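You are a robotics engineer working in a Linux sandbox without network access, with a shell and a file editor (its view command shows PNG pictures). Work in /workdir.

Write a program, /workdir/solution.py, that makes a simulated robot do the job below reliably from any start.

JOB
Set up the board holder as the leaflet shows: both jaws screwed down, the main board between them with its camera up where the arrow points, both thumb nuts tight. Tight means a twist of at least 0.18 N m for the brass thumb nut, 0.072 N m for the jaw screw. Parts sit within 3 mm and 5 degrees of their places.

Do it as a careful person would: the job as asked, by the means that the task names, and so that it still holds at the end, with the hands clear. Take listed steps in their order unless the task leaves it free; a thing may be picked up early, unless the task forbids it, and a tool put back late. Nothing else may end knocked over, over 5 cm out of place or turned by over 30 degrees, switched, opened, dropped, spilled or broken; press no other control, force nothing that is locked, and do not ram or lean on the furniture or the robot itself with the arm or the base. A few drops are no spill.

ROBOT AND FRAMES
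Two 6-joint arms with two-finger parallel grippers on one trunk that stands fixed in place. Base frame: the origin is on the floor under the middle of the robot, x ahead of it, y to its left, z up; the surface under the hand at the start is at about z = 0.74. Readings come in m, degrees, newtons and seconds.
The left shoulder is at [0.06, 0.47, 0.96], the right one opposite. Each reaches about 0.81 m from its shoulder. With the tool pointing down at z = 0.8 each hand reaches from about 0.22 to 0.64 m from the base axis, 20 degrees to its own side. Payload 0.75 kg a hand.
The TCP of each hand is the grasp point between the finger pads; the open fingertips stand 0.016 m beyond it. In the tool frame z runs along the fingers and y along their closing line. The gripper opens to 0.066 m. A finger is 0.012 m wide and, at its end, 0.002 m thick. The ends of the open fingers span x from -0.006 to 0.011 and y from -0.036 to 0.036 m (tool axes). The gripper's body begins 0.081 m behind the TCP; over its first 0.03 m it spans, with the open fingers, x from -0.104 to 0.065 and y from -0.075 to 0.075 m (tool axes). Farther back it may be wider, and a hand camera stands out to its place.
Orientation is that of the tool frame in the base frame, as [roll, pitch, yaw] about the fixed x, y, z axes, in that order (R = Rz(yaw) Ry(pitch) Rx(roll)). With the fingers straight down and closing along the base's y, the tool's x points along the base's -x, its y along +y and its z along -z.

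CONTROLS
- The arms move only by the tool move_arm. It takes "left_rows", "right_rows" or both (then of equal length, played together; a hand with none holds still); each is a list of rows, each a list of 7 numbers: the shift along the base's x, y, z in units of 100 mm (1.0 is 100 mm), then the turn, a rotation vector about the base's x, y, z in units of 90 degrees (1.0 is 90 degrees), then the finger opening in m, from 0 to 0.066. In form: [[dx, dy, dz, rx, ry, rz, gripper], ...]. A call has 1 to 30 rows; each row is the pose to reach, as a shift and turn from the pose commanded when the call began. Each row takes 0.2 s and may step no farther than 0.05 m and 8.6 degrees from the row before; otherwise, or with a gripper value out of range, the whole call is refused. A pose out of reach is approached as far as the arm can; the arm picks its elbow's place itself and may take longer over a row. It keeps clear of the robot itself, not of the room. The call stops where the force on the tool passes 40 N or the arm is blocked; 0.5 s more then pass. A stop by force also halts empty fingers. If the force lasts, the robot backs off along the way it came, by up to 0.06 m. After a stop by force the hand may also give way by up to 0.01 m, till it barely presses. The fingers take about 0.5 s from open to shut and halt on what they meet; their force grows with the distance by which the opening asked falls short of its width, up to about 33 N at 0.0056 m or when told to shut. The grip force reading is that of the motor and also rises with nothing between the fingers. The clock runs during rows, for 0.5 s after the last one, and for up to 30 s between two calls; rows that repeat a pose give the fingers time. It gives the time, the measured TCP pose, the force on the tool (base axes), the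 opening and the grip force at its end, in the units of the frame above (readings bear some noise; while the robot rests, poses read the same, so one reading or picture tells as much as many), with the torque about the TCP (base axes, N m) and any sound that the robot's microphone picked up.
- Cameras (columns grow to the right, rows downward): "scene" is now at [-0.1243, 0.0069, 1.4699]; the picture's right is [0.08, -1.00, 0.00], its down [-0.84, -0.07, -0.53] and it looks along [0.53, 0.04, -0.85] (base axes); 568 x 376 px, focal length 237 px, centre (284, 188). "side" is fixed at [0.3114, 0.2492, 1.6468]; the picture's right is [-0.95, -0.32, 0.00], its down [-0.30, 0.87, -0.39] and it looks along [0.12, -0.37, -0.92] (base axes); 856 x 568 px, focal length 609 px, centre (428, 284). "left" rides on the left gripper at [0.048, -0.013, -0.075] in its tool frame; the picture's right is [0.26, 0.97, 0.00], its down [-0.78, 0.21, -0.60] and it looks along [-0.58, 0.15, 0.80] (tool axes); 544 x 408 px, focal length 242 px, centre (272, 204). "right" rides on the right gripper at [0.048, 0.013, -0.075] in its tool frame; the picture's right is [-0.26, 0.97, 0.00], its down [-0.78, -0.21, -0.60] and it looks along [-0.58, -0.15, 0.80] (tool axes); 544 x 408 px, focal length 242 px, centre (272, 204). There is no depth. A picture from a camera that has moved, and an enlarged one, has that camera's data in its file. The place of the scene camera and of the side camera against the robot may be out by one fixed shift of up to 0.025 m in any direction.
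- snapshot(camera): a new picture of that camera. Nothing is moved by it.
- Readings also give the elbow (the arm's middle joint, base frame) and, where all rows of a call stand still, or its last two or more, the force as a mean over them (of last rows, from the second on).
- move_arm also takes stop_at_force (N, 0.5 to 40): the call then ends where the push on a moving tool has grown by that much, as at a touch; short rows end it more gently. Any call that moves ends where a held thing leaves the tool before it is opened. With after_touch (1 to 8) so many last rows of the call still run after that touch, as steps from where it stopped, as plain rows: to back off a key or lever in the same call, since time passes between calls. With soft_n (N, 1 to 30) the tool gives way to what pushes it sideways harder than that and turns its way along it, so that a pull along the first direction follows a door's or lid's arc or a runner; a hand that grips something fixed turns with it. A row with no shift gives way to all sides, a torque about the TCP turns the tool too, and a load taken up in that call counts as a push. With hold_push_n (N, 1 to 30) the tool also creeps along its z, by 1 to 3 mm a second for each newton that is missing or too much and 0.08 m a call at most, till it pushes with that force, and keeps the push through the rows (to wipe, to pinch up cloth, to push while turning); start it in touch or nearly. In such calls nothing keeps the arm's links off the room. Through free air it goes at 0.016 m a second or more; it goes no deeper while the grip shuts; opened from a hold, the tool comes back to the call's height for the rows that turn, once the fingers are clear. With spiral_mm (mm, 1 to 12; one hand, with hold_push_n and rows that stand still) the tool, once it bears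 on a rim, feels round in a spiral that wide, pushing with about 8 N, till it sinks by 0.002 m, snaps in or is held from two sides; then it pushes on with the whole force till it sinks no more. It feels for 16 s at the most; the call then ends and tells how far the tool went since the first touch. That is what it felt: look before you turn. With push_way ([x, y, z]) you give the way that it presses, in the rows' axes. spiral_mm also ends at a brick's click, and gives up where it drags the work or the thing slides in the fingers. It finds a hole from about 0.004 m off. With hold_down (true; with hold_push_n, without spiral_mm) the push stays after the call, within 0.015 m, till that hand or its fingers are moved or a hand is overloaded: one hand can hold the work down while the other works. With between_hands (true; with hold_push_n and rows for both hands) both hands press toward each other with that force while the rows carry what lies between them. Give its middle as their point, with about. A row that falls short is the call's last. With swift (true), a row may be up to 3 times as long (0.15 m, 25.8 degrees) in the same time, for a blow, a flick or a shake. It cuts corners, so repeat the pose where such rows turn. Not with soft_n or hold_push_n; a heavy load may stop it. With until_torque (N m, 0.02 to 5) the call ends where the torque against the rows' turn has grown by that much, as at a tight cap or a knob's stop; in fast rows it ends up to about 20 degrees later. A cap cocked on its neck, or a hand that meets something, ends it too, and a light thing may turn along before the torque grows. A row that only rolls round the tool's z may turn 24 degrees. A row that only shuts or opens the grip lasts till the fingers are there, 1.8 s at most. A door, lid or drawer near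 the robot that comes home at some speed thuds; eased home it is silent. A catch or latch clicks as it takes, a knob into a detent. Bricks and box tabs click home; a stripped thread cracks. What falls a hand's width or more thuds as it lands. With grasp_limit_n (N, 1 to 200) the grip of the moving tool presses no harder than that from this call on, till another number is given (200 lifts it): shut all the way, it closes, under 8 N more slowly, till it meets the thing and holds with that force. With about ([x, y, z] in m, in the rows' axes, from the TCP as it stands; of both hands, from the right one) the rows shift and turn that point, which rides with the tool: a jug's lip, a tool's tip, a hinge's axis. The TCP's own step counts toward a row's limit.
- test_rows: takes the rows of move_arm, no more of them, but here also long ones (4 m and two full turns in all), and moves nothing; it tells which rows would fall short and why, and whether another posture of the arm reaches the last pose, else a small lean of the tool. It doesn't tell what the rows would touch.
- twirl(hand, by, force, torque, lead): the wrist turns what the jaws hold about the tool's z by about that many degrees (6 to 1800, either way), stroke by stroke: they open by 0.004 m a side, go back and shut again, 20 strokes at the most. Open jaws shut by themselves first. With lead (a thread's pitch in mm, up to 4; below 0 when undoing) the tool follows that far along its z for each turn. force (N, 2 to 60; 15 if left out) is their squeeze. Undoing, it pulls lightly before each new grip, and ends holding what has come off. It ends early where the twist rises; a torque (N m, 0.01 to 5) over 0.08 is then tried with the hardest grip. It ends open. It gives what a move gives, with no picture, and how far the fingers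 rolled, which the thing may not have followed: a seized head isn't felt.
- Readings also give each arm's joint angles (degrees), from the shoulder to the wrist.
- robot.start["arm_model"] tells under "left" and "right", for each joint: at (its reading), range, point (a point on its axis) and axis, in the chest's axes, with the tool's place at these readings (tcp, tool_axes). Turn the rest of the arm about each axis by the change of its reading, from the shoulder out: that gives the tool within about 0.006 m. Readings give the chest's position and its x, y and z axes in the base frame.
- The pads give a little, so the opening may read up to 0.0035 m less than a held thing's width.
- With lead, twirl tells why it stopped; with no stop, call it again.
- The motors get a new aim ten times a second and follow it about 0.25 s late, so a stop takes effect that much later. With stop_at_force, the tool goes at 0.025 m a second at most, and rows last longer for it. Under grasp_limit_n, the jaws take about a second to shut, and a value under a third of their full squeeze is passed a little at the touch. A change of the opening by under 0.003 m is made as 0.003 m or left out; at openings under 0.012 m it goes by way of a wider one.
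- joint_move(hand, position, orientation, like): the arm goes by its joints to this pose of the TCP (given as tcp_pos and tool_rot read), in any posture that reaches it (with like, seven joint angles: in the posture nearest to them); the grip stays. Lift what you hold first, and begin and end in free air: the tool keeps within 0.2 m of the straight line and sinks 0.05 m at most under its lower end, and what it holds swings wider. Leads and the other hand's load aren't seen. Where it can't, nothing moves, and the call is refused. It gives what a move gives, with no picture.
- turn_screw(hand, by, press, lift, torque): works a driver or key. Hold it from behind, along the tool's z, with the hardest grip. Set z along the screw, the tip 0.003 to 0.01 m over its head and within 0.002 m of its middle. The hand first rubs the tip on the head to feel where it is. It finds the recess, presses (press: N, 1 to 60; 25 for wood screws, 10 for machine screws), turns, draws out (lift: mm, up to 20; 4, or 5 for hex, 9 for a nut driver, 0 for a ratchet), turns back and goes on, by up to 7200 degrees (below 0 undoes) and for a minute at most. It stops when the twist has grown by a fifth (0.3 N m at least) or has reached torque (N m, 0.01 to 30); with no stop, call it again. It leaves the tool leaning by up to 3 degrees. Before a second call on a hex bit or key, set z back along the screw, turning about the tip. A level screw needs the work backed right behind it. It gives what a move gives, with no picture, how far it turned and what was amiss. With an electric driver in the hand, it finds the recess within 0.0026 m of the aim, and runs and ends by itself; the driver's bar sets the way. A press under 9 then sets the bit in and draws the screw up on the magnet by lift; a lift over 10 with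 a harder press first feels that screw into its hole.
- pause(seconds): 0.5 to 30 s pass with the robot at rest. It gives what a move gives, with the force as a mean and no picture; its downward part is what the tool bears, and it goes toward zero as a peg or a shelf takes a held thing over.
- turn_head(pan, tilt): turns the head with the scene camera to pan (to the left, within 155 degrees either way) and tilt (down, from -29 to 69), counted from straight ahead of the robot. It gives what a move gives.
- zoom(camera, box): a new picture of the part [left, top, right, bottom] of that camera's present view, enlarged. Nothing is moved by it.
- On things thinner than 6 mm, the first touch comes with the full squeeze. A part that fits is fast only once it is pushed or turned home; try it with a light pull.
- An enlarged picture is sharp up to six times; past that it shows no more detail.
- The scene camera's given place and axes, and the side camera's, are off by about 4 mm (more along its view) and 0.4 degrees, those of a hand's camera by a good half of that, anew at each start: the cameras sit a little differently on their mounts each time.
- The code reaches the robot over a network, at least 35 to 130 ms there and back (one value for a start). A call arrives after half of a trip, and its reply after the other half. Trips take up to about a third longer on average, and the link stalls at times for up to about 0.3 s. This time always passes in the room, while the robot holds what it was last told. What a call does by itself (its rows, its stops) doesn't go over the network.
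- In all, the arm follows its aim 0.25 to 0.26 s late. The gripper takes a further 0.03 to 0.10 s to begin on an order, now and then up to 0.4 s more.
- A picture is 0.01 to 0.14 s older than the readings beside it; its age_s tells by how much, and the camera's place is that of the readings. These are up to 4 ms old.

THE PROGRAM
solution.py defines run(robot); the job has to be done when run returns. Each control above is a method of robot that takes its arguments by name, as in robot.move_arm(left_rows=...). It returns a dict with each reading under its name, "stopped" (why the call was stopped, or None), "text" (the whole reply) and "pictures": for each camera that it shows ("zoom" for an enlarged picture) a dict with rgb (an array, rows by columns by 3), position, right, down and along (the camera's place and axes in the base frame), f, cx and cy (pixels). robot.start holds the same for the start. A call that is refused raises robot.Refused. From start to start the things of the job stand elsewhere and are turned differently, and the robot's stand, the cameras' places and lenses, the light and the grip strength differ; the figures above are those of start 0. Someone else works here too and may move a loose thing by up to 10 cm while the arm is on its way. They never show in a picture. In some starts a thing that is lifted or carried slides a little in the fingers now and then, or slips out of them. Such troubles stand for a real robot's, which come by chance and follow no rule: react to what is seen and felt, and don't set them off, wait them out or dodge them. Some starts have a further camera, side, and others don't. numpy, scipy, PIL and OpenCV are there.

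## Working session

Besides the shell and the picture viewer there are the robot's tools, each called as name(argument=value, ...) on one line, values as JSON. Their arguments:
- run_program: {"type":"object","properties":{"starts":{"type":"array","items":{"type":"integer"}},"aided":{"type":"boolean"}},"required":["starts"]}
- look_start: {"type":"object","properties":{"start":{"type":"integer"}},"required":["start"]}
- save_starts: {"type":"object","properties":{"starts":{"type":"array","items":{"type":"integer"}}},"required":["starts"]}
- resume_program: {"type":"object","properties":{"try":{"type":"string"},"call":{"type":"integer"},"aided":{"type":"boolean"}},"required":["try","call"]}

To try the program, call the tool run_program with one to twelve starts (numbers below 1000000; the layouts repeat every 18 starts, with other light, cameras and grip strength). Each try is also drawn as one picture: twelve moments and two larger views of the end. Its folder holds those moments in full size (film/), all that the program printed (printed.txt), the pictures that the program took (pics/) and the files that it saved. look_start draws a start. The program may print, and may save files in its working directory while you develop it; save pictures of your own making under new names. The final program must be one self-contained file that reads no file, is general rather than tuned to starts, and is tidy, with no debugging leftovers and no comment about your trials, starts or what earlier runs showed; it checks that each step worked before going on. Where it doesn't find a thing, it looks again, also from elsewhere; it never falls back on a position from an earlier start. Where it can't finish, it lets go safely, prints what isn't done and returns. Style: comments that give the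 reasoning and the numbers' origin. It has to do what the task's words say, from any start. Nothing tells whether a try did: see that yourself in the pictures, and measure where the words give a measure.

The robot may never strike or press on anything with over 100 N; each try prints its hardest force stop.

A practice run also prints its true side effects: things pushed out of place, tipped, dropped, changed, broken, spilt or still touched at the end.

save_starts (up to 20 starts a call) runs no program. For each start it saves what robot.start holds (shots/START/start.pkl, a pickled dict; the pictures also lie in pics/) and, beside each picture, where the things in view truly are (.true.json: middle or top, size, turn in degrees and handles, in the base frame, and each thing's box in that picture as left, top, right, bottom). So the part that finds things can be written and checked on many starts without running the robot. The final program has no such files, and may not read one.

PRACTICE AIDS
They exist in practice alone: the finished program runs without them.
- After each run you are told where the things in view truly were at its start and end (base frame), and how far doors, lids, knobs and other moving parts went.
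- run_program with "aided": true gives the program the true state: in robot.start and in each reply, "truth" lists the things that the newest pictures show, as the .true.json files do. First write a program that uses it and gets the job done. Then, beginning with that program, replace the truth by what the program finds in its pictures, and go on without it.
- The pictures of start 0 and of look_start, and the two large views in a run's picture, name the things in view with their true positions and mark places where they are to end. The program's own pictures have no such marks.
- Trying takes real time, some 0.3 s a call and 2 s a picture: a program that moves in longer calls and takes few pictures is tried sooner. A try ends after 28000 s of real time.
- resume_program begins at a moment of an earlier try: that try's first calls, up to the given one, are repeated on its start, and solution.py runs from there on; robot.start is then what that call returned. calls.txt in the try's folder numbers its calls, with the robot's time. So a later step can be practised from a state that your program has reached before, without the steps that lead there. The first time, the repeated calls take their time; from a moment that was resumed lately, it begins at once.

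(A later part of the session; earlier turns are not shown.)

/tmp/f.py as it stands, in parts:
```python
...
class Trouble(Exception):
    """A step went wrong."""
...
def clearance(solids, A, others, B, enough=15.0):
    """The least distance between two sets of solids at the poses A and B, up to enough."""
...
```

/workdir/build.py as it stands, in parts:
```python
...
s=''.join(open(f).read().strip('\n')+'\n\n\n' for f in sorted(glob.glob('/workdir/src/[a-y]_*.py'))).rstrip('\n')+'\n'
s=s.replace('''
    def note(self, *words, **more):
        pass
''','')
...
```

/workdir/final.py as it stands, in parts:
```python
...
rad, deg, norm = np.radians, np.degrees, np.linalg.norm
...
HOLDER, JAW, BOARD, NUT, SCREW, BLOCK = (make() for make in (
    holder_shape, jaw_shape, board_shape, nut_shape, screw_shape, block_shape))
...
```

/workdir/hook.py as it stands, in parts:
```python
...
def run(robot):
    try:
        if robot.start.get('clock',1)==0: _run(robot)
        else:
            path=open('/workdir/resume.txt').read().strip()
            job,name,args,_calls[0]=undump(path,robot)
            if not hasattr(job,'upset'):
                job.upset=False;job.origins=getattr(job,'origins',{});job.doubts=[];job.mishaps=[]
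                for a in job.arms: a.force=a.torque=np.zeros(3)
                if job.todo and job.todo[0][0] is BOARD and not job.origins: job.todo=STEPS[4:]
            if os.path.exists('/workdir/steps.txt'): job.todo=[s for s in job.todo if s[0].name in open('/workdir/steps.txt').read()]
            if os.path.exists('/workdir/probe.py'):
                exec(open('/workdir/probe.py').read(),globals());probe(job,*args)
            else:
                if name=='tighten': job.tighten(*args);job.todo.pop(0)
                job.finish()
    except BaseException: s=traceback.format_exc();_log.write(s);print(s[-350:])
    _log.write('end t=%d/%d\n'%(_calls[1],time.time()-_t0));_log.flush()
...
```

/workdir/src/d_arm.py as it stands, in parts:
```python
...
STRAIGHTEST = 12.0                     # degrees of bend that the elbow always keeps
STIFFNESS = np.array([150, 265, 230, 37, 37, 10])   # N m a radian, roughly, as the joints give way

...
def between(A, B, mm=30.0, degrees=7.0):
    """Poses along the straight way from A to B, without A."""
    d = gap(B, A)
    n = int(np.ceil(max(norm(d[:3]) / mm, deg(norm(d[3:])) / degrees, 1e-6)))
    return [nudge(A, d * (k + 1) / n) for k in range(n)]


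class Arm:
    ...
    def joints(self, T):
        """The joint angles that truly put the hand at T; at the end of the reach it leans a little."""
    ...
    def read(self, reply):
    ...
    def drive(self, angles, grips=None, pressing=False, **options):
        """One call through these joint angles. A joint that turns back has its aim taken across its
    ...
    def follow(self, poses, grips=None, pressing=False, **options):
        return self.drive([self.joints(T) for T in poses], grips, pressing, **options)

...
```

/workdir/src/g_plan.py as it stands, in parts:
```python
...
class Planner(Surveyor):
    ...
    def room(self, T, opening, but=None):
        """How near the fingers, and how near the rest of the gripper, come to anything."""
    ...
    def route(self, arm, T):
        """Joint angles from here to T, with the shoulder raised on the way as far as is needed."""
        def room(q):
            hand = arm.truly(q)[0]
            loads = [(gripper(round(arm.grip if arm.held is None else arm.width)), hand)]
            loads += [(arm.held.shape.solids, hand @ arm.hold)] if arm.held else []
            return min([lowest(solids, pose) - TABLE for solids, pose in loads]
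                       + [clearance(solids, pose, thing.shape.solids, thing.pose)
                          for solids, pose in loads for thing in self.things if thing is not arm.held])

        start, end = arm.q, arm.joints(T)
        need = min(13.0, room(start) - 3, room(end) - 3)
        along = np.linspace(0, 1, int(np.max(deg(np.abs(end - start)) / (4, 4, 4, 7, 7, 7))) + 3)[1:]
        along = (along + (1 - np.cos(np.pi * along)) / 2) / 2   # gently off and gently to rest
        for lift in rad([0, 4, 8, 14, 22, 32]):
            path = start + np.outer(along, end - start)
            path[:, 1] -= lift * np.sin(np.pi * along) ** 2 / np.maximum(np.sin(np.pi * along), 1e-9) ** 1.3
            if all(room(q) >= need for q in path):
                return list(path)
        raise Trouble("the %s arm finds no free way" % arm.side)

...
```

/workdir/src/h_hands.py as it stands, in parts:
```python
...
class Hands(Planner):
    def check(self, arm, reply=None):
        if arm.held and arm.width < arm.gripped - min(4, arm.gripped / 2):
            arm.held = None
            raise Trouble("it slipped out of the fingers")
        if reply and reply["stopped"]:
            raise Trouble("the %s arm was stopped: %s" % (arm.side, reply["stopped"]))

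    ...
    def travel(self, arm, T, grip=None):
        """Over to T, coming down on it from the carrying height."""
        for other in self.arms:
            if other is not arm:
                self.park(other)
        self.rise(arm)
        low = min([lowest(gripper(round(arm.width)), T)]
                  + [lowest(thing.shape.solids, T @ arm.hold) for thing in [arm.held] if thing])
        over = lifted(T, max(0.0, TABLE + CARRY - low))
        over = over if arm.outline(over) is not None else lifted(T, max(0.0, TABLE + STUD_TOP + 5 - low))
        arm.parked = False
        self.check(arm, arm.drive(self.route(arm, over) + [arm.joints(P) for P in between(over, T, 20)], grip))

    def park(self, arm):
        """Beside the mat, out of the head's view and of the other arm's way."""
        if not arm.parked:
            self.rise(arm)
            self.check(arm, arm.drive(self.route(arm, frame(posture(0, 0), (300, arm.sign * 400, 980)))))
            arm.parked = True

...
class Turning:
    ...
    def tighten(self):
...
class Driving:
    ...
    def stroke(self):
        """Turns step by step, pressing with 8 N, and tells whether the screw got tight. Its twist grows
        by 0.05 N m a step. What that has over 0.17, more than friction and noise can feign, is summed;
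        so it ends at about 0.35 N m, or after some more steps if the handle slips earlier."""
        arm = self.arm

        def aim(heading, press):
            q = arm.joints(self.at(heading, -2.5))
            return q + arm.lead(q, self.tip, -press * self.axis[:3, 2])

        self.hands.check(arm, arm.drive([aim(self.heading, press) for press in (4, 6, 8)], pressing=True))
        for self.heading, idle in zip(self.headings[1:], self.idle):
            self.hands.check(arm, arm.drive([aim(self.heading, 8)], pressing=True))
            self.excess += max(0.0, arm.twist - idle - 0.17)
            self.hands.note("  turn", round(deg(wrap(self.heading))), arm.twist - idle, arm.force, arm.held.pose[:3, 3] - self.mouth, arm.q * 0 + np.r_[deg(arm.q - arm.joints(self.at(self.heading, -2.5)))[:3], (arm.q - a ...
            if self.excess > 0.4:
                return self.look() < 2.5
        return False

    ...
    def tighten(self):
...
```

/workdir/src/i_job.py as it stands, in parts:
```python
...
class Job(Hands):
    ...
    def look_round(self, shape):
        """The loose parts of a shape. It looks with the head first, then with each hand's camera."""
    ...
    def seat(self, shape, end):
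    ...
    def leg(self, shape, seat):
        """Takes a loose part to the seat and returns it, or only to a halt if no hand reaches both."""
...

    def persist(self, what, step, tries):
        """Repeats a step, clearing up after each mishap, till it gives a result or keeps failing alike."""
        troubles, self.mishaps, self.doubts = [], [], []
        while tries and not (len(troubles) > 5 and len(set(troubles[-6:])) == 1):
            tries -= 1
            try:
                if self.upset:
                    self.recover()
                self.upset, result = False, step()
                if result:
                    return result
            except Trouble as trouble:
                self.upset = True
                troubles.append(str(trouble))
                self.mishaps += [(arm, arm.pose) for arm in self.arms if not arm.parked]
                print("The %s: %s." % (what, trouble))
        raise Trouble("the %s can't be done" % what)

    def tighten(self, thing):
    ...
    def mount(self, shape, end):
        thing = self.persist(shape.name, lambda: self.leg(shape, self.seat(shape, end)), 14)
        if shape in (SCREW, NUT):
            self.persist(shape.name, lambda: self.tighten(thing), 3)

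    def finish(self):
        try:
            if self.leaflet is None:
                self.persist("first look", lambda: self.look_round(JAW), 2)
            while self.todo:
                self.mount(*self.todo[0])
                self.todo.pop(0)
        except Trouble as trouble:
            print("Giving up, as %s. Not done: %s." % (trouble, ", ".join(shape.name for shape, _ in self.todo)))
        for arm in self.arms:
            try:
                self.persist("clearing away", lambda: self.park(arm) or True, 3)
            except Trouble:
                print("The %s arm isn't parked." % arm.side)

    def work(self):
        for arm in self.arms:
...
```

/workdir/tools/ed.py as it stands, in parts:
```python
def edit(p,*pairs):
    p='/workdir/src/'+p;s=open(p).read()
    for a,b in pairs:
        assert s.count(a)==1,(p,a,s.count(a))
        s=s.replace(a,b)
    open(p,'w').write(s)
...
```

```bash
cd /workdir && cp -r src tools/src_ctx12 && python - <<'P'
exec(open('tools/ed.py').read())
edit('g_plan.py',
("""                       + [clearance(solids, pose, thing.shape.solids, thing.pose)
""","""                       + [clearance(solids, pose, thing.shape.solids, thing.pose, ample + 3)
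"""),
("""        start, end = arm.q, arm.joints(T)
        need = min(13.0, room(start) - 3, room(end) - 3)
""","""        # The hand sags up to 14 mm from its way where the wrist turns far, as it does to set the driver upright.
        start, end, ample = arm.q, arm.joints(T), 30.0 if arm.held and arm.held.shape is DRIVER else 13.0
        need = min(room(start), room(end), ample + 3) - 3
"""),
("""        for lift in rad([0, 4, 8, 14, 22, 32]):""","""        for lift in rad([0, 4, 8, 11, 14, 22, 32]):"""))
edit('h_hands.py',
("""        self.check(arm, arm.drive(self.route(arm, over) + [arm.joints(P) for P in between(over, T, 20)], grip))
""","""        self.check(arm, arm.drive(self.route(arm, over), grip))
        self.check(arm, arm.follow(between(over, T, 20)))
"""),
("""pressing with 8 N""","""pressing with 7 N"""),
("""for press in (4, 6, 8)]""","""for press in (3, 5, 7)]"""),
("""aim(self.heading, 8)]""","""aim(self.heading, 7)]"""))
edit('d_arm.py',("[150, 265, 230, 37, 37, 10]","[150, 200, 230, 50, 120, 50]"))
edit('i_job.py',
('''    def persist(self, what, step, tries):
        """Repeats a step, clearing up after each mishap, till it gives a result or keeps failing alike."""''',
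'''    def persist(self, what, step, tries, vital=False):
        """Repeats a step, clearing up after each mishap, till it gives a result or keeps failing alike.
        A vital step is one that the later ones can't do without."""'''),
('''        raise Trouble("the %s can't be done" % what)
''','''        if vital:
            raise Trouble("the %s can't be done" % what)
        print("Not done: the %s." % what)
'''),
('''        thing = self.persist(shape.name, lambda: self.leg(shape, self.seat(shape, end)), 14)
        if shape in (SCREW, NUT):
            self.persist(shape.name, lambda: self.tighten(thing), 3)
''','''        what = shape.name if shape is not DRIVER else "driver's work" if end else "driver's return"
        thing = self.persist(what, lambda: self.leg(shape, self.seat(shape, end)), 14, shape is not DRIVER)
        if shape in (SCREW, NUT):
            self.persist("turning of the " + shape.name, lambda: self.tighten(thing), 3)
'''),
('''lambda: self.look_round(JAW), 2)''','''lambda: self.look_round(JAW), 2, True)'''),
('''            try:
                self.persist("clearing away", lambda: self.park(arm) or True, 3)
            except Trouble:
                print("The %s arm isn't parked." % arm.side)
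''','''            self.persist("parking of the %s arm" % arm.side, lambda: self.park(arm) or True, 3)
'''))
P
python build.py && rm steps.txt && echo /workdir/runs/064_start37/ck856_mount.pkl > resume.txt && ls runs/064_start37/*.pkl runs/068_start83/*.pkl
```

```text
2222 lines
runs/064_start37/ck1027_mount.pkl
runs/064_start37/ck1046_put.pkl
runs/064_start37/ck1083_tighten.pkl
runs/064_start37/ck111_put.pkl
runs/064_start37/ck1226_tighten.pkl
runs/064_start37/ck1283_mount.pkl
runs/064_start37/ck1301_put.pkl
runs/064_start37/ck1333_tighten.pkl
runs/064_start37/ck149_mount.pkl
runs/064_start37/ck178_put.pkl
runs/064_start37/ck17_mount.pkl
runs/064_start37/ck213_put.pkl
runs/064_start37/ck243_tighten.pkl
runs/064_start37/ck42_put.pkl
runs/064_start37/ck506_mount.pkl
runs/064_start37/ck566_put.pkl
runs/064_start37/ck597_tighten.pkl
runs/064_start37/ck82_mount.pkl
runs/064_start37/ck856_mount.pkl
runs/064_start37/ck995_put.pkl
runs/068_start83/ck1276_mount.pkl
runs/068_start83/ck1305_put.pkl
runs/068_start83/ck1334_mount.pkl
runs/068_start83/ck1361_put.pkl
runs/068_start83/ck1403_tighten.pkl
runs/068_start83/ck145_put.pkl
runs/068_start83/ck195_mount.pkl
runs/068_start83/ck2004_mount.pkl
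runs/068_start83/ck2026_put.pkl
runs/068_start83/ck2096_tighten.pkl
runs/068_start83/ck224_put.pkl
runs/068_start83/ck23_mount.pkl
runs/068_start83/ck258_mount.pkl
runs/068_start83/ck286_put.pkl
runs/068_start83/ck368_put.pkl
runs/068_start83/ck398_tighten.pkl
runs/068_start83/ck703_mount.pkl
runs/068_start83/ck739_put.pkl
runs/068_start83/ck785_put.pkl
runs/068_start83/ck823_tighten.pkl
runs/068_start83/ck90_put.pkl
```

resume_program(try="064_start37", call=856, aided=true)

```text
start 37: the program ran to its end; ended at 1234 s after 10 calls; force stops 0; side effects: none; picture: runs/106_start37/film.png
truly, at the start (base frame, m): blue holder jaw middle [0.384, 0.107, 0.748], turned 154.0 degrees; blue holder jaw middle [0.445, -0.313, 0.748], turned 163.0 degrees; green main board middle [0.235, -0.072, 0.753], turned -100.0 degrees; jaw screw middle [0.32, 0.155, 0.755], turned -90.0 degrees; jaw screw middle [0.32, 0.119, 0.755], turned -90.0 degrees; brass thumb nut middle [0.291, -0.212, 0.746], turned -53.0 degrees; brass thumb nut middle [0.311, -0.34, 0.746], turned -107.0 degrees; stubby screwdriver middle [0.243, 0.171, 0.756], turned -58.0 degrees; leaflet middle [0.604, -0.029, 0.873], turned -99.0 degrees
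truly, at the end (base frame, m): blue holder jaw middle [0.385, -0.009, 0.762], turned 90.0 degrees; blue holder jaw middle [0.385, -0.147, 0.762], turned -90.0 degrees; green main board middle [0.235, -0.072, 0.753], turned -100.0 degrees; jaw screw middle [0.385, -0.166, 0.759], turned 135.0 degrees; jaw screw middle [0.385, 0.01, 0.759], turned -119.0 degrees; brass thumb nut middle [0.291, -0.212, 0.746], turned -53.0 degrees; brass thumb nut middle [0.311, -0.34, 0.746], turned -107.0 degrees; stubby screwdriver middle [0.243, 0.171, 0.756], turned -58.0 degrees; yellow screwdriver middle [0.267, -0.785, 0.81], turned 137.0 degrees
       ~~~~~~~~^^^^^^^^^^^^^^^^^^^^^^^^^^^^^^
  File "/workdir/src/i_job.py", line 139, in leg
    things = held or self.look_round(shape)
                     ~~~~~~~~~~~~~~~^^^^^^^
  File "/workdir/src/i_job.py", line 34, in look_round
    if shape in self.before:
                ^^^^^^^^^^^
AttributeError: 'Job' object has no attribute 'before'
```

```bash
cd /workdir && sed -i "s/job.upset=False;/job.upset=False;job.before=getattr(job,'before',{});/" hook.py && grep -n "self\.[a-z_]* *=\|self\.[a-z_]*, self" src/f_survey.py | head -20
```

```text
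47:        self.view, self.level, self.covers = view, TABLE + 6, []
50:        self.open = view.shows(P.reshape(-1, 3)).reshape(x.shape)
59:        self.mat = np.zeros(x.shape, np.uint8)
63:        self.light = light = ratio.mean(-1).astype(np.float32)
64:        self.gold = (r - b > 0.2) & (g - b > 0.1) & (cv2.dilate(self.mat, disc(60)) > 0)
65:        self.blue, self.green, self.red, self.white, self.dark = (mask & inside for mask in (
68:        self.glint = np.abs(light - cv2.medianBlur(cv2.medianBlur(light, 5), 5)) * inside
117:        self.leaflet = self.chart = None
118:        self.before = {}   # for each shape, the head's chart from before such a part was first lifted
119:        self.origins = {}   # and where that part lay
120:        self.doubts = []   # where finds have come to nothing in the present step
127:        self.head = self.shoot("scene", None)
140:                self.head_shift = shift(z=TABLE - seen.place[2, 3]) @ self.head_shift
141:                self.holder = Thing(HOLDER, flat(*seen.place[:2, 3], TABLE, yaw_of(seen.place)))
155:                self.leaflet = Thing(s, flat(*(a + b) / 2, TABLE, np.arctan2(b[0] - a[0], a[1] - b[1])))
286:        self.loose = [thing for thing in self.loose if self.mounted(thing) and self.trusted(thing)]
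287:        self.clutter, self.chart = [self.leaflet], chart
```

resume_program(try="064_start37", call=856, aided=true)

```text
start 37: the program ran to its end; ended at 2473 s after 1030 calls; force stops 0; side effects: none; picture: runs/107_start37/film.png
truly, at the start (base frame, m): blue holder jaw middle [0.384, 0.107, 0.748], turned 154.0 degrees; blue holder jaw middle [0.445, -0.313, 0.748], turned 163.0 degrees; green main board middle [0.235, -0.072, 0.753], turned -100.0 degrees; jaw screw middle [0.32, 0.155, 0.755], turned -90.0 degrees; jaw screw middle [0.32, 0.119, 0.755], turned -90.0 degrees; brass thumb nut middle [0.291, -0.212, 0.746], turned -53.0 degrees; brass thumb nut middle [0.311, -0.34, 0.746], turned -107.0 degrees; stubby screwdriver middle [0.243, 0.171, 0.756], turned -58.0 degrees; leaflet middle [0.604, -0.029, 0.873], turned -99.0 degrees
truly, at the end (base frame, m): blue holder jaw middle [0.385, -0.009, 0.762], turned 90.0 degrees; blue holder jaw middle [0.385, -0.147, 0.762], turned -90.0 degrees; green main board middle [0.385, -0.078, 0.768], turned -90.0 degrees; jaw screw middle [0.385, -0.166, 0.759], turned 107.0 degrees; brass thumb nut middle [0.385, -0.018, 0.773], turned -13.0 degrees; brass thumb nut middle [0.385, -0.138, 0.773], turned -116.0 degrees; stubby screwdriver middle [0.242, 0.173, 0.756], turned -58.0 degrees; yellow screwdriver middle [0.267, -0.785, 0.81], turned 137.0 degrees
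```

```bash
cd /workdir && cat > tools/sum.sh <<'E'
#!/bin/bash
# compact view of a run's log
for R in "$@"; do echo "## $R"; python3 - $R/log.txt <<'P'
import sys,re
out=[];n=c=0;cr=[];sl=0;tn=[]
def flush():
    global tn
    if tn:
        out.append('[%d steps max%.2f %s>%s] '%(len(tn),max(t[0] for t in tn),tn[0][1],tn[-1][1]));tn=[]
for l in open(sys.argv[1]):
    w=l.split()
    if not l.startswith('c') or len(w)<2: out.append(l.strip()[:150]+'\n');continue
    k=w[1]
    if k=='turn': tn.append((float(w[3]),l.rsplit(']',1)[1].strip().replace('.0','').replace(' ',',')));continue
    flush()
    if k=='==':
        if n: out.append('run%d care%d %s '%(n,c,' '.join(cr)));n=c=0;cr=[]
        if w[2]=='mount': out.append('\n%s %s: '%(w[0],' '.join(w[3:])))
        elif w[2]=='pick': out.append('pick %s %s%s '%(w[3][0],w[-3],w[-2]))
        elif w[2]=='put': out.append('put%s '%('' if float(w[-2].strip(']'))>745 else '-mat'));sl=0
        elif w[2]=='scan': out.append('scan ')
    elif k=='plan': out.append('p%.0f '%float(w[2]))
    elif k=='stance': out.append('stance%s '%','.join('%d'%float(x) for x in w[2:]))
    elif k=='idle': v=[float(x.strip('[]')) for x in w[2:] if x.strip('[]').replace('-','').replace('.','').isdigit()];out.append('idle%.2f..%.2f '%(min(v),max(v)))
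    elif k=='sweep': out.append('sweep %s%s '%(w[3][0],re.sub(r'\.0','',' '.join(w[4:]))))
    elif k=='stop': sl+=1
    elif k=='caught?': out.append('c')
    elif k=='down': out.append('d%s '%w[-2].strip(']'))
    elif k=='stroke':
        n+=w[2]=='False';c+=w[2]=='True'
        if 'torque' in l and w[2]=='False': cr.append('T%d'%float(w[3]))
        elif float(w[3])==0: cr.append('x')
    elif k=='twist': cr.append('t'+w[2].replace('0.','.'))
    elif k=='cross': cr.append(w[2].replace('0.','.'))
    elif k=='reg' and w[3]=='False': out.append('REGFAIL%s '%w[-1])
    elif k in('!!','STOP'): out.append('<<%s>> '%l.strip()[:110])
    elif k in('held','gauge','spot') and float(w[2])<.72: out.append('%s%s%s '%(k,w[2],w[-1]))
if n: out.insert(-1,'run%d care%d %s '%(n,c,' '.join(cr)))
print(''.join(out).strip())
P
done
E
tools/sum.sh runs/107_start37; cat runs/107_start37/printed.txt; grep -E "held|tip|grip|==" runs/107_start37/log.txt | head -50 | cut -c1-110
```

```text
## runs/107_start37
c856 driver -1 t=0/0: p16 pick l (h-58l0) put p10 pick l (h-31l-43) held0.70#6 stance3,4,0,-120 idle-0.07..0.21 held0.70#9 held0.69#10 [15 steps max0.40 135,-119>135,-149] 
c999 driver 1 t=1392/193: p20 put p8 pick r (h-151l-43) held0.69#14 stance2,0,5,-115 idle0.07..0.25 held0.71#16 held0.69#17 held0.69#18 [18 steps max0.39 135,-149>108,-149] 
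c1124 driver 0 t=1539/358: p13 put p3 pick l (h28l0) put 
c1198 board 0 t=1623/432: p1 pick r (h-10l-14) put cd-3.8 
c1252 thumb nut -1 t=1671/477: p0 pick r (h45l0) put cd-8.9 sweep r[0 200 20] idle-0.04..0.07 run8 care7 t.09 t.10 t.12 t.20 t.42 t.38 t.35 
c1569 thumb nut 1 t=2065/820: p0 pick r (h-119l10) put cd-9.7 sweep r[0 200 20] idle-0.05..0.09 run8 care7 t.06 t.13 t.10 t.10 t.42 t.48 t.45 end t=2472/1165
c856 == mount driver -1 t=0/0
c869 == pick left driver (h-58 l0) t=1244/20
c881 grip [-1.1 0.4 -0.9 -0.5 -0.8 1.0] 34.70 33.10
c883 held 0.84 155 [-0.4 -0.4 0.9 -5.4 6.7 0.7] #3
c883 == put left [275.0 277.6 747.5] t=1256/29
c914 == pick left driver (h-31 l-43) t=1302/70
c925 grip [-0.30 -0.47 -0.74 0.32 0.17 0.26] 31.30 32.90
c927 held 0.70 112 [0.0 -0.4 0.2 5.4 -3.5 0.9] #6
c932 held 0.72 114 [-0.1 0.0 -0.0 0.3 -0.2 6.7] #7
c932 tip [3.9 -0.8 27.8] [44.1 -0.3 52.7]
c959 held 0.72 115 [0.1 0.2 0.1 0.3 -0.4 7.4] #8
c959 tip [0.3 -0.1 12.6] [44.2 -0.4 52.5]
c963 held 0.70 111 [-0.1 0.0 -0.1 0.2 -0.2 5.6] #9
c963 tip [0.4 -0.1 7.7] [44.3 -0.4 52.5]
c978 held 0.69 112 [-0.3 0.1 0.1 0.4 -0.2 6.8] #10
c978 tip [-0.0 0.2 -1.9] [44.5 -0.3 52.2]
c996 held 0.76 112 [0.2 -1.6 -0.3 0.1 -0.2 12.7] #11
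c996 tip [-0.0 -0.3 -3.3] [43.5 -0.6 53.5]
c999 == mount driver 1 t=1392/193
c999 == put left [465.0 157.6 747.5] t=1392/194
c1030 == pick right driver (h-151 l-43) t=1438/236
c1046 grip [1.0 0.0 0.3 -0.7 -0.3 1.3] 31.70 33.10
c1048 held 0.69 119 [0.6 -0.9 -0.0 -9.4 -4.9 0.0] #14
c1054 held 0.72 123 [-0.1 -0.1 0.0 -0.1 0.1 10.8] #15
c1054 tip [-0.6 -0.9 26.3] [45.2 1.0 54.1]
c1081 held 0.71 121 [-0.2 -0.0 -0.1 0.1 0.1 9.3] #16
c1081 tip [-0.1 -0.0 12.5] [45.2 0.8 54.2]
c1085 held 0.69 119 [0.6 -1.5 1.2 -1.3 -1.9 6.9] #17
c1085 tip [-0.1 -2.4 8.8] [44.1 -0.8 53.6]
c1100 held 0.69 115 [-0.2 -0.0 -0.2 -0.3 0.6 7.7] #18
c1100 tip [0.0 -0.3 -2.1] [44.4 -0.8 53.6]
c1121 held 0.73 121 [0.5 -0.2 0.5 -0.6 -0.3 9.3] #19
c1121 tip [0.0 -0.3 -3.1] [43.9 -0.3 53.5]
c1124 == mount driver 0 t=1539/358
c1124 == put right [465.0 157.6 747.5] t=1539/359
c1157 == pick left driver (h28 l0) t=1588/401
c1169 grip [-0.0 0.0 0.5 -0.2 -0.4 1.1] 34.70 32.90
c1171 held 0.81 149 [1.0 -0.6 1.2 -7.5 -5.5 0.2] #22
c1171 == put left [260.4 141.3 745.7] t=1600/409
c1198 == mount board 0 t=1623/432
c1208 == pick right board (h-10 l-14) t=1637/442
c1222 grip [-0.61 0.14 0.35 0.40 -0.38 -0.89] 14.80 33.10
c1224 held 0.95 191 [0.09 -0.15 0.05 0.26 -0.10 -0.16] #25
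c1224 == put right [379.4 -66.8 765.8] t=1650/452
c1229 held 0.98 198 [-0.1 0.1 -0.2 0.1 1.0 0.4] #26
c1232 held 0.99 199 [-0.00 -0.02 0.09 -0.12 0.08 -0.01] #27
c1244 held 0.98 184 [0.11 -0.00 0.16 0.13 -0.26 -0.17] #28
c1250 == sits right board [379.4 -66.8 765.8] t=1671/475
c1252 == mount thumb nut -1 t=1671/477
c1263 == pick right thumb nut (h45 l0) t=1682/486
```

run_program(starts=[43,27,64,66,31,33], aided=true)

```text
start 43: the program ran to its end; ended at 2760 s after 2318 calls; force stops 1, the hardest at 40 N; side effects: none; picture: runs/108_start43/film.png
truly, at the start (base frame, m): blue holder jaw middle [0.66, 0.125, 0.748], turned -74.0 degrees; blue holder jaw middle [0.531, -0.299, 0.748], turned 13.0 degrees; green main board middle [0.373, -0.074, 0.753], turned -78.0 degrees; jaw screw middle [0.47, 0.155, 0.755], turned -90.0 degrees; brass thumb nut middle [0.404, -0.184, 0.746], turned 166.0 degrees; brass thumb nut middle [0.555, -0.376, 0.746], turned -113.0 degrees; stubby screwdriver middle [0.438, 0.225, 0.756], turned -121.0 degrees
truly, at the end (base frame, m): blue holder jaw middle [0.535, -0.008, 0.762], turned 90.0 degrees; blue holder jaw middle [0.535, -0.147, 0.762], turned -90.0 degrees; green main board middle [0.535, -0.078, 0.768], turned -90.0 degrees; jaw screw middle [0.535, 0.01, 0.759], turned 120.0 degrees; jaw screw middle [0.535, -0.166, 0.759], turned 21.0 degrees; brass thumb nut middle [0.535, -0.018, 0.773], turned -111.0 degrees; brass thumb nut middle [0.535, -0.138, 0.773], turned 109.0 degrees; stubby screwdriver middle [0.437, 0.222, 0.756], turned -122.0 degrees; yellow screwdriver middle [0.417, -0.785, 0.81], turned 137.0 degrees
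The driver's work: the left arm was stopped: stopped in row 2 (left hand): the force on the tool passed its limit at 40 N (the readings are from after the stop); the commanded pose is now the measured one.
The thumb nut: it slipped out of the fingers.
The thumb nut: it slipped out of the fingers.

start 27: the program ran to its end; ended at 1535 s after 1324 calls; force stops 0; side effects: none; picture: runs/108_start27/film.png
truly, at the start (base frame, m): blue holder jaw middle [0.476, 0.139, 0.748], turned -98.0 degrees; blue holder jaw middle [0.39, -0.258, 0.748], turned -4.0 degrees; green main board middle [0.266, 0.039, 0.742], turned -93.0 degrees; jaw screw middle [0.32, 0.155, 0.755], turned -90.0 degrees; jaw screw middle [0.32, 0.119, 0.755], turned -90.0 degrees; brass thumb nut middle [0.235, -0.176, 0.746], turned -57.0 degrees; brass thumb nut middle [0.239, -0.251, 0.746], turned -27.0 degrees; leaflet middle [0.614, -0.174, 0.873], turned -93.0 degrees; stubby screwdriver middle [0.227, 0.18, 0.756], turned -79.0 degrees
truly, at the end (base frame, m): blue holder jaw middle [0.385, -0.009, 0.762], turned 90.0 degrees; blue holder jaw middle [0.385, -0.147, 0.762], turned -90.0 degrees; green main board middle [0.266, 0.039, 0.742], turned -93.0 degrees; jaw screw middle [0.385, 0.01, 0.759], turned -78.0 degrees; jaw screw middle [0.385, -0.165, 0.759], turned 122.0 degrees; brass thumb nut middle [0.235, -0.176, 0.746], turned -57.0 degrees; brass thumb nut middle [0.239, -0.251, 0.746], turned -27.0 degrees; stubby screwdriver middle [0.227, 0.18, 0.756], turned -79.0 degrees; leaflet middle [0.614, -0.174, 0.873], turned -93.0 degrees; key row one to three middle [0.385, 0.772, 0.754], turned -90.0 degrees
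The driver's work: no loose driver is to be had.
The driver's work: no loose driver is to be had.
The driver's work: no loose driver is to be had.
The driver's work: no loose driver is to be had.
The driver's work: no loose driver is to be had.
The driver's work: no loose driver is to be had.
Not done: the driver's work.
The driver's work: no loose driver is to be had.
The driver's work: no loose driver is to be had.
The driver's work: no loose driver is to be had.
The driver's work: no loose driver is to be had.
The driver's work: no loose driver is to be had.
The driver's work: no loose driver is to be had.
Not done: the driver's work.
what, lambda: self.leg(shape, self.seat(shape, end)), 14, shape is not DRIVER)
                                                       ~~~~~~~~~^^^^^^^^^^^^
  File "/workdir/src/i_job.py", line 91, in seat
    return Seat(DRIVER, self.origins[DRIVER])
                        ~~~~~~~~~~~~^^^^^^^^
KeyError: <<run_path>.Shape object at 0x7f6251bd5bf0>

start 64: the program ran to its end; ended at 2222 s after 1748 calls; force stops 0; side effects: none; picture: runs/108_start64/film.png
truly, at the start (base frame, m): blue holder jaw middle [0.469, 0.178, 0.748], turned -173.0 degrees; blue holder jaw middle [0.293, -0.136, 0.748], turned 95.0 degrees; green main board middle [0.268, -0.024, 0.753], turned -103.0 degrees; jaw screw middle [0.37, 0.205, 0.755], turned -90.0 degrees; jaw screw middle [0.37, 0.169, 0.755], turned -90.0 degrees; brass thumb nut middle [0.437, -0.201, 0.746], turned 12.0 degrees; brass thumb nut middle [0.365, -0.284, 0.746], turned -54.0 degrees; stubby screwdriver middle [0.3, 0.132, 0.756], turned -91.0 degrees; leaflet middle [0.649, -0.019, 0.873], turned -82.0 degrees
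truly, at the end (base frame, m): blue holder jaw middle [0.435, 0.042, 0.762], turned 90.0 degrees; blue holder jaw middle [0.435, -0.096, 0.762], turned -90.0 degrees; green main board middle [0.435, -0.027, 0.768], turned -90.0 degrees; jaw screw middle [0.435, -0.116, 0.759], turned 23.0 degrees; jaw screw middle [0.435, 0.06, 0.759], turned 64.0 degrees; brass thumb nut middle [0.435, 0.032, 0.773], turned 157.0 degrees; brass thumb nut middle [0.435, -0.088, 0.773], turned -5.0 degrees; stubby screwdriver middle [0.298, 0.132, 0.756], turned -91.0 degrees; yellow screwdriver middle [0.317, -0.735, 0.81], turned 137.0 degrees
The jaw: it isn't where it was.

start 66: the program ran to its end; ended at 2526 s after 2137 calls; force stops 1, the hardest at 40 N; side effects: none; picture: runs/108_start66/film.png
truly, at the start (base frame, m): blue holder jaw middle [0.602, 0.032, 0.748], turned 60.0 degrees; blue holder jaw middle [0.588, -0.264, 0.748], turned 55.0 degrees; green main board middle [0.353, -0.037, 0.75], turned -89.0 degrees; jaw screw middle [0.42, 0.155, 0.755], turned -90.0 degrees; jaw screw middle [0.42, 0.119, 0.755], turned -90.0 degrees; brass thumb nut middle [0.312, -0.225, 0.746], turned -120.0 degrees; brass thumb nut middle [0.465, -0.354, 0.746], turned -108.0 degrees; stubby screwdriver middle [0.318, 0.113, 0.756], turned -69.0 degrees; leaflet middle [0.781, -0.127, 0.873], turned -96.0 degrees
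truly, at the end (base frame, m): blue holder jaw middle [0.485, -0.008, 0.762], turned 90.0 degrees; blue holder jaw middle [0.485, -0.146, 0.762], turned -90.0 degrees; green main board middle [0.485, -0.077, 0.768], turned -90.0 degrees; jaw screw middle [0.485, -0.166, 0.759], turned 141.0 degrees; brass thumb nut middle [0.485, -0.018, 0.773], turned 86.0 degrees; brass thumb nut middle [0.485, -0.138, 0.773], turned -113.0 degrees; stubby screwdriver middle [0.316, 0.115, 0.756], turned -69.0 degrees; yellow screwdriver middle [0.367, -0.785, 0.81], turned 137.0 degrees

start 31: the program ran to its end; ended at 2514 s after 2102 calls; force stops 0; side effects: none; picture: runs/108_start31/film.png
truly, at the start (base frame, m): blue holder jaw middle [0.575, 0.187, 0.748], turned 153.0 degrees; blue holder jaw middle [0.563, -0.212, 0.748], turned 18.0 degrees; green main board middle [0.439, -0.132, 0.742], turned -72.0 degrees; jaw screw middle [0.47, 0.205, 0.755], turned -90.0 degrees; jaw screw middle [0.47, 0.169, 0.755], turned -90.0 degrees; brass thumb nut middle [0.345, -0.139, 0.746], turned 148.0 degrees; brass thumb nut middle [0.559, -0.286, 0.746], turned -97.0 degrees; stubby screwdriver middle [0.415, 0.107, 0.756], turned -68.0 degrees
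truly, at the end (base frame, m): blue holder jaw middle [0.535, 0.042, 0.762], turned 90.0 degrees; blue holder jaw middle [0.535, -0.096, 0.762], turned -89.0 degrees; green main board middle [0.535, -0.027, 0.768], turned -90.0 degrees; jaw screw middle [0.535, -0.116, 0.759], turned 46.0 degrees; jaw screw middle [0.535, 0.06, 0.759], turned -6.0 degrees; brass thumb nut middle [0.535, 0.032, 0.773], turned 113.0 degrees; brass thumb nut middle [0.535, -0.088, 0.773], turned -100.0 degrees; stubby screwdriver middle [0.415, 0.106, 0.756], turned -68.0 degrees; yellow screwdriver middle [0.417, -0.735, 0.81], turned 137.0 degrees

start 33: the program ran to its end; ended at 4059 s after 3666 calls; force stops 0; side effects: none; picture: runs/108_start33/film.png
truly, at the start (base frame, m): blue holder jaw middle [0.625, 0.121, 0.748], turned -156.0 degrees; blue holder jaw middle [0.59, -0.319, 0.748], turned -2.0 degrees; green main board middle [0.453, -0.169, 0.742], turned -121.0 degrees; jaw screw middle [0.52, 0.155, 0.755], turned -90.0 degrees; jaw screw middle [0.52, 0.119, 0.755], turned -90.0 degrees; brass thumb nut middle [0.46, -0.258, 0.746], turned -113.0 degrees; brass thumb nut middle [0.393, -0.279, 0.746], turned -65.0 degrees; stubby screwdriver middle [0.437, 0.108, 0.756], turned -98.0 degrees
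truly, at the end (base frame, m): blue holder jaw middle [0.585, -0.009, 0.762], turned 90.0 degrees; blue holder jaw middle [0.585, -0.146, 0.762], turned -90.0 degrees; green main board middle [0.585, -0.078, 0.768], turned -90.0 degrees; jaw screw middle [0.585, -0.166, 0.759], turned -75.0 degrees; jaw screw middle [0.585, 0.01, 0.759], turned -120.0 degrees; brass thumb nut middle [0.585, -0.018, 0.773], turned 72.0 degrees; brass thumb nut middle [0.585, -0.138, 0.773], turned 102.0 degrees; stubby screwdriver middle [0.439, 0.11, 0.756], turned -99.0 degrees
The screw: it sits askew.
The screw: it doesn't go in.
Not done: the driver's work.
```

```bash
cd /workdir; tools/sum.sh runs/108_start{43,64,66,31,33}
```

```text
## runs/108_start43
c15 jaw -1 t=12/19: p29 p24 pick l (h-74l47) put-mat p2 p3 pick r (h-150l-28) put cd-26.9 
c158 jaw 1 t=178/165: p-0 pick r (h-76l0) put cd-28.1 
c226 screw 1 t=242/218: p4 pick r (h-134l-42) put cd-7.9 sweep r[10 160 -20] run26 care0  
c629 screw -1 t=844/839: p1 pick l (h74l28) put cd-7.1 sweep l[35 360 270] <<c942 STOP stopped in row 14 (left hand): the held thing left the tool; the commanded pose is now the measured >> <<c999 STOP stopped in row 14 (left hand): the held thing left the tool; the commanded pose is now the measured >> <<c1013 STOP stopped in row 14 (left hand): the held thing left the tool; the commanded pose is now the measured>> run31 care0  
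c1035 driver -1 t=1346/1341: p13 pick l (h58l-43) held0.66#58 stance5,0,10,-95 idle-0.03..0.18 held0.70#60 [17 steps max0.35 150,51>121,51] 
c1130 driver 1 t=1452/1492: p22 put <<c1131 STOP stopped in row 2 (left hand): the force on the tool passed its limit at 40 N (the readings are from>> <<c1131 !! put the left arm was stopped: stopped in row 2 (left hand): the force on the tool passed its limit at>> put p15 pick l (h-61l0) put p12 pick r (h-59l-43) stance5,7,100,-20 held0.70#70 idle-0.03..0.14 held0.66#73 [18 steps max0.34 120,51>120,22] 
c1299 driver 0 t=1636/1703: p10 put p0 pick l (h-62l0) put 
c1371 board 0 t=1711/1777: p0 pick r (h101l9) put cd-3.0 
c1421 thumb nut -1 t=1754/1816: p1 pick r (h60l-27) <<c1446 STOP stopped in row 7 (right hand): the held thing left the tool; the commanded pose is now the measured>> <<c1446 !! pick it slipped out of the fingers>> p1 pick r (h-15l-27) put <<c1477 STOP stopped in row 8 (right hand): the held thing left the tool; the commanded pose is now the measured>> <<c1477 !! put it slipped out of the fingers>> p1 pick r (h105l-28) put cd-7.8 sweep r[28 80 0] idle-0.07..0.07 run23 care6 t.14 t.12 t.07 t.41 t.37 t.39 
c1961 thumb nut 1 t=2340/2273: p0 pick r (h0l0) put ccd-9.0 sweep r[10 120 -60] idle-0.03..0.07 run9 care6 t.07 t.08 t.15 t.40 t.39 t.34 end t=2759/2633
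## runs/108_start64
c15 jaw -1 t=12/18: p-0 p-0 pick l (h-83l0) put cd-27.6 
c90 jaw 1 t=80/83: p-0 p-0 pick r (h-174l0) spot0.00#9 <<c116 !! pick it isn't where it was>> p-0 pick r (h-175l9) put cd-28.1 
c187 screw 1 t=192/171: p2 pick l (h179l34) put cd-7.5 sweep r[10 190 10] run13 care0  
c378 screw -1 t=506/452: p0 pick l (h44l0) put cd-7.1 sweep l[10 10 -170] <<c668 STOP stopped in row 26 (left hand): the held thing left the tool; the commanded pose is now the measured >> run17 care0  
c697 driver -1 t=961/865: p11 pick l (h88l-43) held0.71#50 stance3,4,10,-110 idle-0.14..0.20 held0.71#53 held0.70#54 [10 steps max0.36 55,93>55,64] held0.71#55 
c796 driver 1 t=1065/982: p25 put p18 pick l (h-90l0) put p15 pick r (h-119l-43) stance5,7,110,-10 idle-0.07..0.24 held0.70#63 [24 steps max0.10 55,63>55,63] held0.71#67 [24 steps max0.09 55,63>56,63] [20 steps max0.43 56,63>24,63] 
c1062 driver 0 t=1329/1309: p11 put p0 pick l (h88l-20) put 
c1134 board 0 t=1408/1390: p0 pick r (h76l0) put cd-3.4 
c1193 thumb nut -1 t=1457/1440: p0 pick r (h44l-14) put ccd-8.5 sweep l[10 40 -140] idle-0.04..0.08 run10 care5 t.09 t.16 t.49 t.40 t.35 
c1478 thumb nut 1 t=1852/1802: p0 pick r (h45l0) put cd-9.6 sweep r[0 190 10] idle-0.06..0.08 run10 care5 t.13 t.12 t.40 t.44 t.48 end t=2221/2123
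## runs/108_start66
c16 jaw -1 t=12/21: p3 p2 pick l (h149l-35) put cd-27.9 
c90 jaw 1 t=85/86: p-0 p-0 pick r (h144l0) put cd-28.0 
c162 screw 1 t=162/148: p3 pick r (h59l35) put held0.70#19 cd-7.3 sweep r[10 190 10] run15 care0  
c444 screw -1 t=560/504: p0 pick l (h105l19) held0.71#34 put cd-8.7 sweep l[28 10 -110] <<c761 STOP stopped in row 1 (left hand): the force on the tool passed its limit at 40 N (the readings are from >> <<c762 STOP stopped in row 13 (left hand): the held thing left the tool; the commanded pose is now the measured >> run22 care0  
c834 driver -1 t=1043/946: p13 spot0.69#48 pick l (h-69l0) spot0.71#49 put p10 pick l (h-90l-43) held0.71#53 stance2,0,10,-110 REGFAIL#54 idle-0.04..0.21 held0.71#56 held0.71#58 [21 steps max0.48 138,174>102,174] 
c986 driver 1 t=1221/1169: p23 put p16 pick l (h-91l0) put p18 pick l (h-89l0) put p13 pick r (h-148l-42) held0.67#68 stance9,7,15,-95 held0.70#69 idle0.07..0.23 held0.70#71 held0.71#72 [14 steps max0.41 102,174>102,142] 
c1194 driver 0 t=1452/1417: p11 put p0 pick l (h89l0) spot0.70#75 put 
c1273 board 0 t=1535/1518: p0 pick r (h90l0) put cd-4.8 
c1333 thumb nut -1 t=1585/1565: p0 pick r (h27l-14) put cd-8.6 sweep r[20 100 -10] idle-0.02..0.08 run17 care5 t.07 t.09 t.37 t.30 t.38 
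c1723 thumb nut 1 t=2058/1960: p0 pick r (h-60l0) put ccd-9.1 sweep r[0 70 -110] idle-0.06..0.08 <<c2097 STOP stopped in row 1 (right hand): the held thing left the tool; the commanded pose is now the measured>> run6 care9 t.13 t.11 t.11 t.15 t.13 t.25 t.29 t.36 t.41 end t=2526/2424
## runs/108_start31
c16 jaw -1 t=13/24: p1 p2 pick l (h-26l27) put ccd-27.5 
c94 jaw 1 t=85/95: p-0 p-0 pick r (h107l9) put cd-28.0 
c168 screw 1 t=160/158: p8 pick l (h179l19) put cd-8.3 p6 pick r (h60l40) put cd-7.5 sweep r[10 130 -50] run15 care0  
c408 screw -1 t=538/522: p0 pick l (h179l19) put cd-9.0 sweep l[28 10 -100] run25 care0 x 
c801 driver -1 t=1028/1007: p11 pick l (h110l-43) held0.69#61 stance2,0,25,-95 held0.71#62 idle-0.08..0.22 held0.68#65 [9 steps max0.32 84,25>84,-5] held0.71#66 
c903 driver 1 t=1144/1157: p21 put p14 pick l (h-91l0) put p11 pick r (h-60l-42) held0.71#72 stance3,4,105,-15 idle-0.03..0.19 [15 steps max0.31 84,-6>46,-6] 
c1056 driver 0 t=1314/1328: p11 put p1 pick l (h-60l19) put 
c1132 board 0 t=1397/1413: p1 pick r (h-71l-15) put cd-4.3 
c1186 thumb nut -1 t=1446/1467: p1 pick l (h134l-28) put ccd-8.0 sweep l[28 360 270] idle-0.07..0.11 run16 care11 t.06 t.07 t.08 t.07 t.08 t.07 t.07 t.16 t.35 t.36 t.39 
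c1715 thumb nut 1 t=2049/1981: p0 pick r (h15l10) put ccd-9.7 sweep r[20 110 -30] idle-0.04..0.12 run12 care6 t.05 t.08 t.08 t.33 t.35 t.37 end t=2513/2387
## runs/108_start33
c16 jaw -1 t=11/19: p14 p12 pick l (h-66l27) put-mat p7 p8 pick r (h90l41) put cd-27.1 
c144 jaw 1 t=158/146: p-0 pick r (h87l9) put cd-28.7 
c213 screw 1 t=222/196: p9 pick l (h-120l35) put cd-8.0 p4 p8 pick r (h45l35) put cd-7.4 gauge0.29#35 gauge0.25#36 <<c340 !! sits it sits askew>> p0 pick r (h29l9) put cccccccccccc<<c696 !! put it doesn't go in>> put-mat p9 pick l (h-120l35) put cd-7.7 p4 pick r (h-164l-42) put ccccd-8.2 sweep r[10 100 -50] run18 care0  
c1023 screw -1 t=1107/1123: p9 pick r (h59l0) put-mat p3 pick r (h180l38) put cd-7.1 sweep l[41 350 290] run41 care0  
c1499 driver -1 t=1692/1704: p63 pick l (h80l0) put p63 pick l (h0l0) put p63 pick l (h0l0) put p63 pick l (h0l0) put p63 pick l (h0l0) held0.71#139 put p63 pick l (h0l0) put p63 pick l (h0l0) put p63 pick l (h0l0) put p63 pick l (h0l0) held0.70#151 put p63 pick l (h0l0) put p63 pick l (h0l0) put p63 pick l (h0l0) put p63 pick l (h0l0) put p63 pick l (h0l0) put 
c2121 driver 1 t=2358/2279: p14 pick l (h0l0) put p9 pick r (h-179l-42) stance3,4,95,-25 held0.71#173 idle-0.06..0.20 held0.70#174 [24 steps max0.09 -29,-120>-29,-120] [24 steps max0.06 -29,-120>-33,-120] [19 steps max0.38 -33,-120>-75,-120] 
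c2343 driver 0 t=2606/2569: p10 put p0 spot0.71#182 pick l (h0l0) put 
c2422 board 0 t=2694/2649: p2 pick r (h148l-15) put cccccccccd-3.4 
c2638 thumb nut -1 t=2861/2826: p2 pick r (h0l-36) put cd-8.1 sweep r[35 70 10] idle-0.04..0.07 run30 care8 t.13 t.09 t.11 t.06 t.08 t.31 t.36 t.35 
c3259 thumb nut 1 t=3557/3367: p0 pick r (h-179l10) put cd-10.9 sweep r[20 90 -30] idle-0.04..0.08 run15 care6 t.08 t.11 t.32 t.38 t.33 t.37 end t=4058/3797
```

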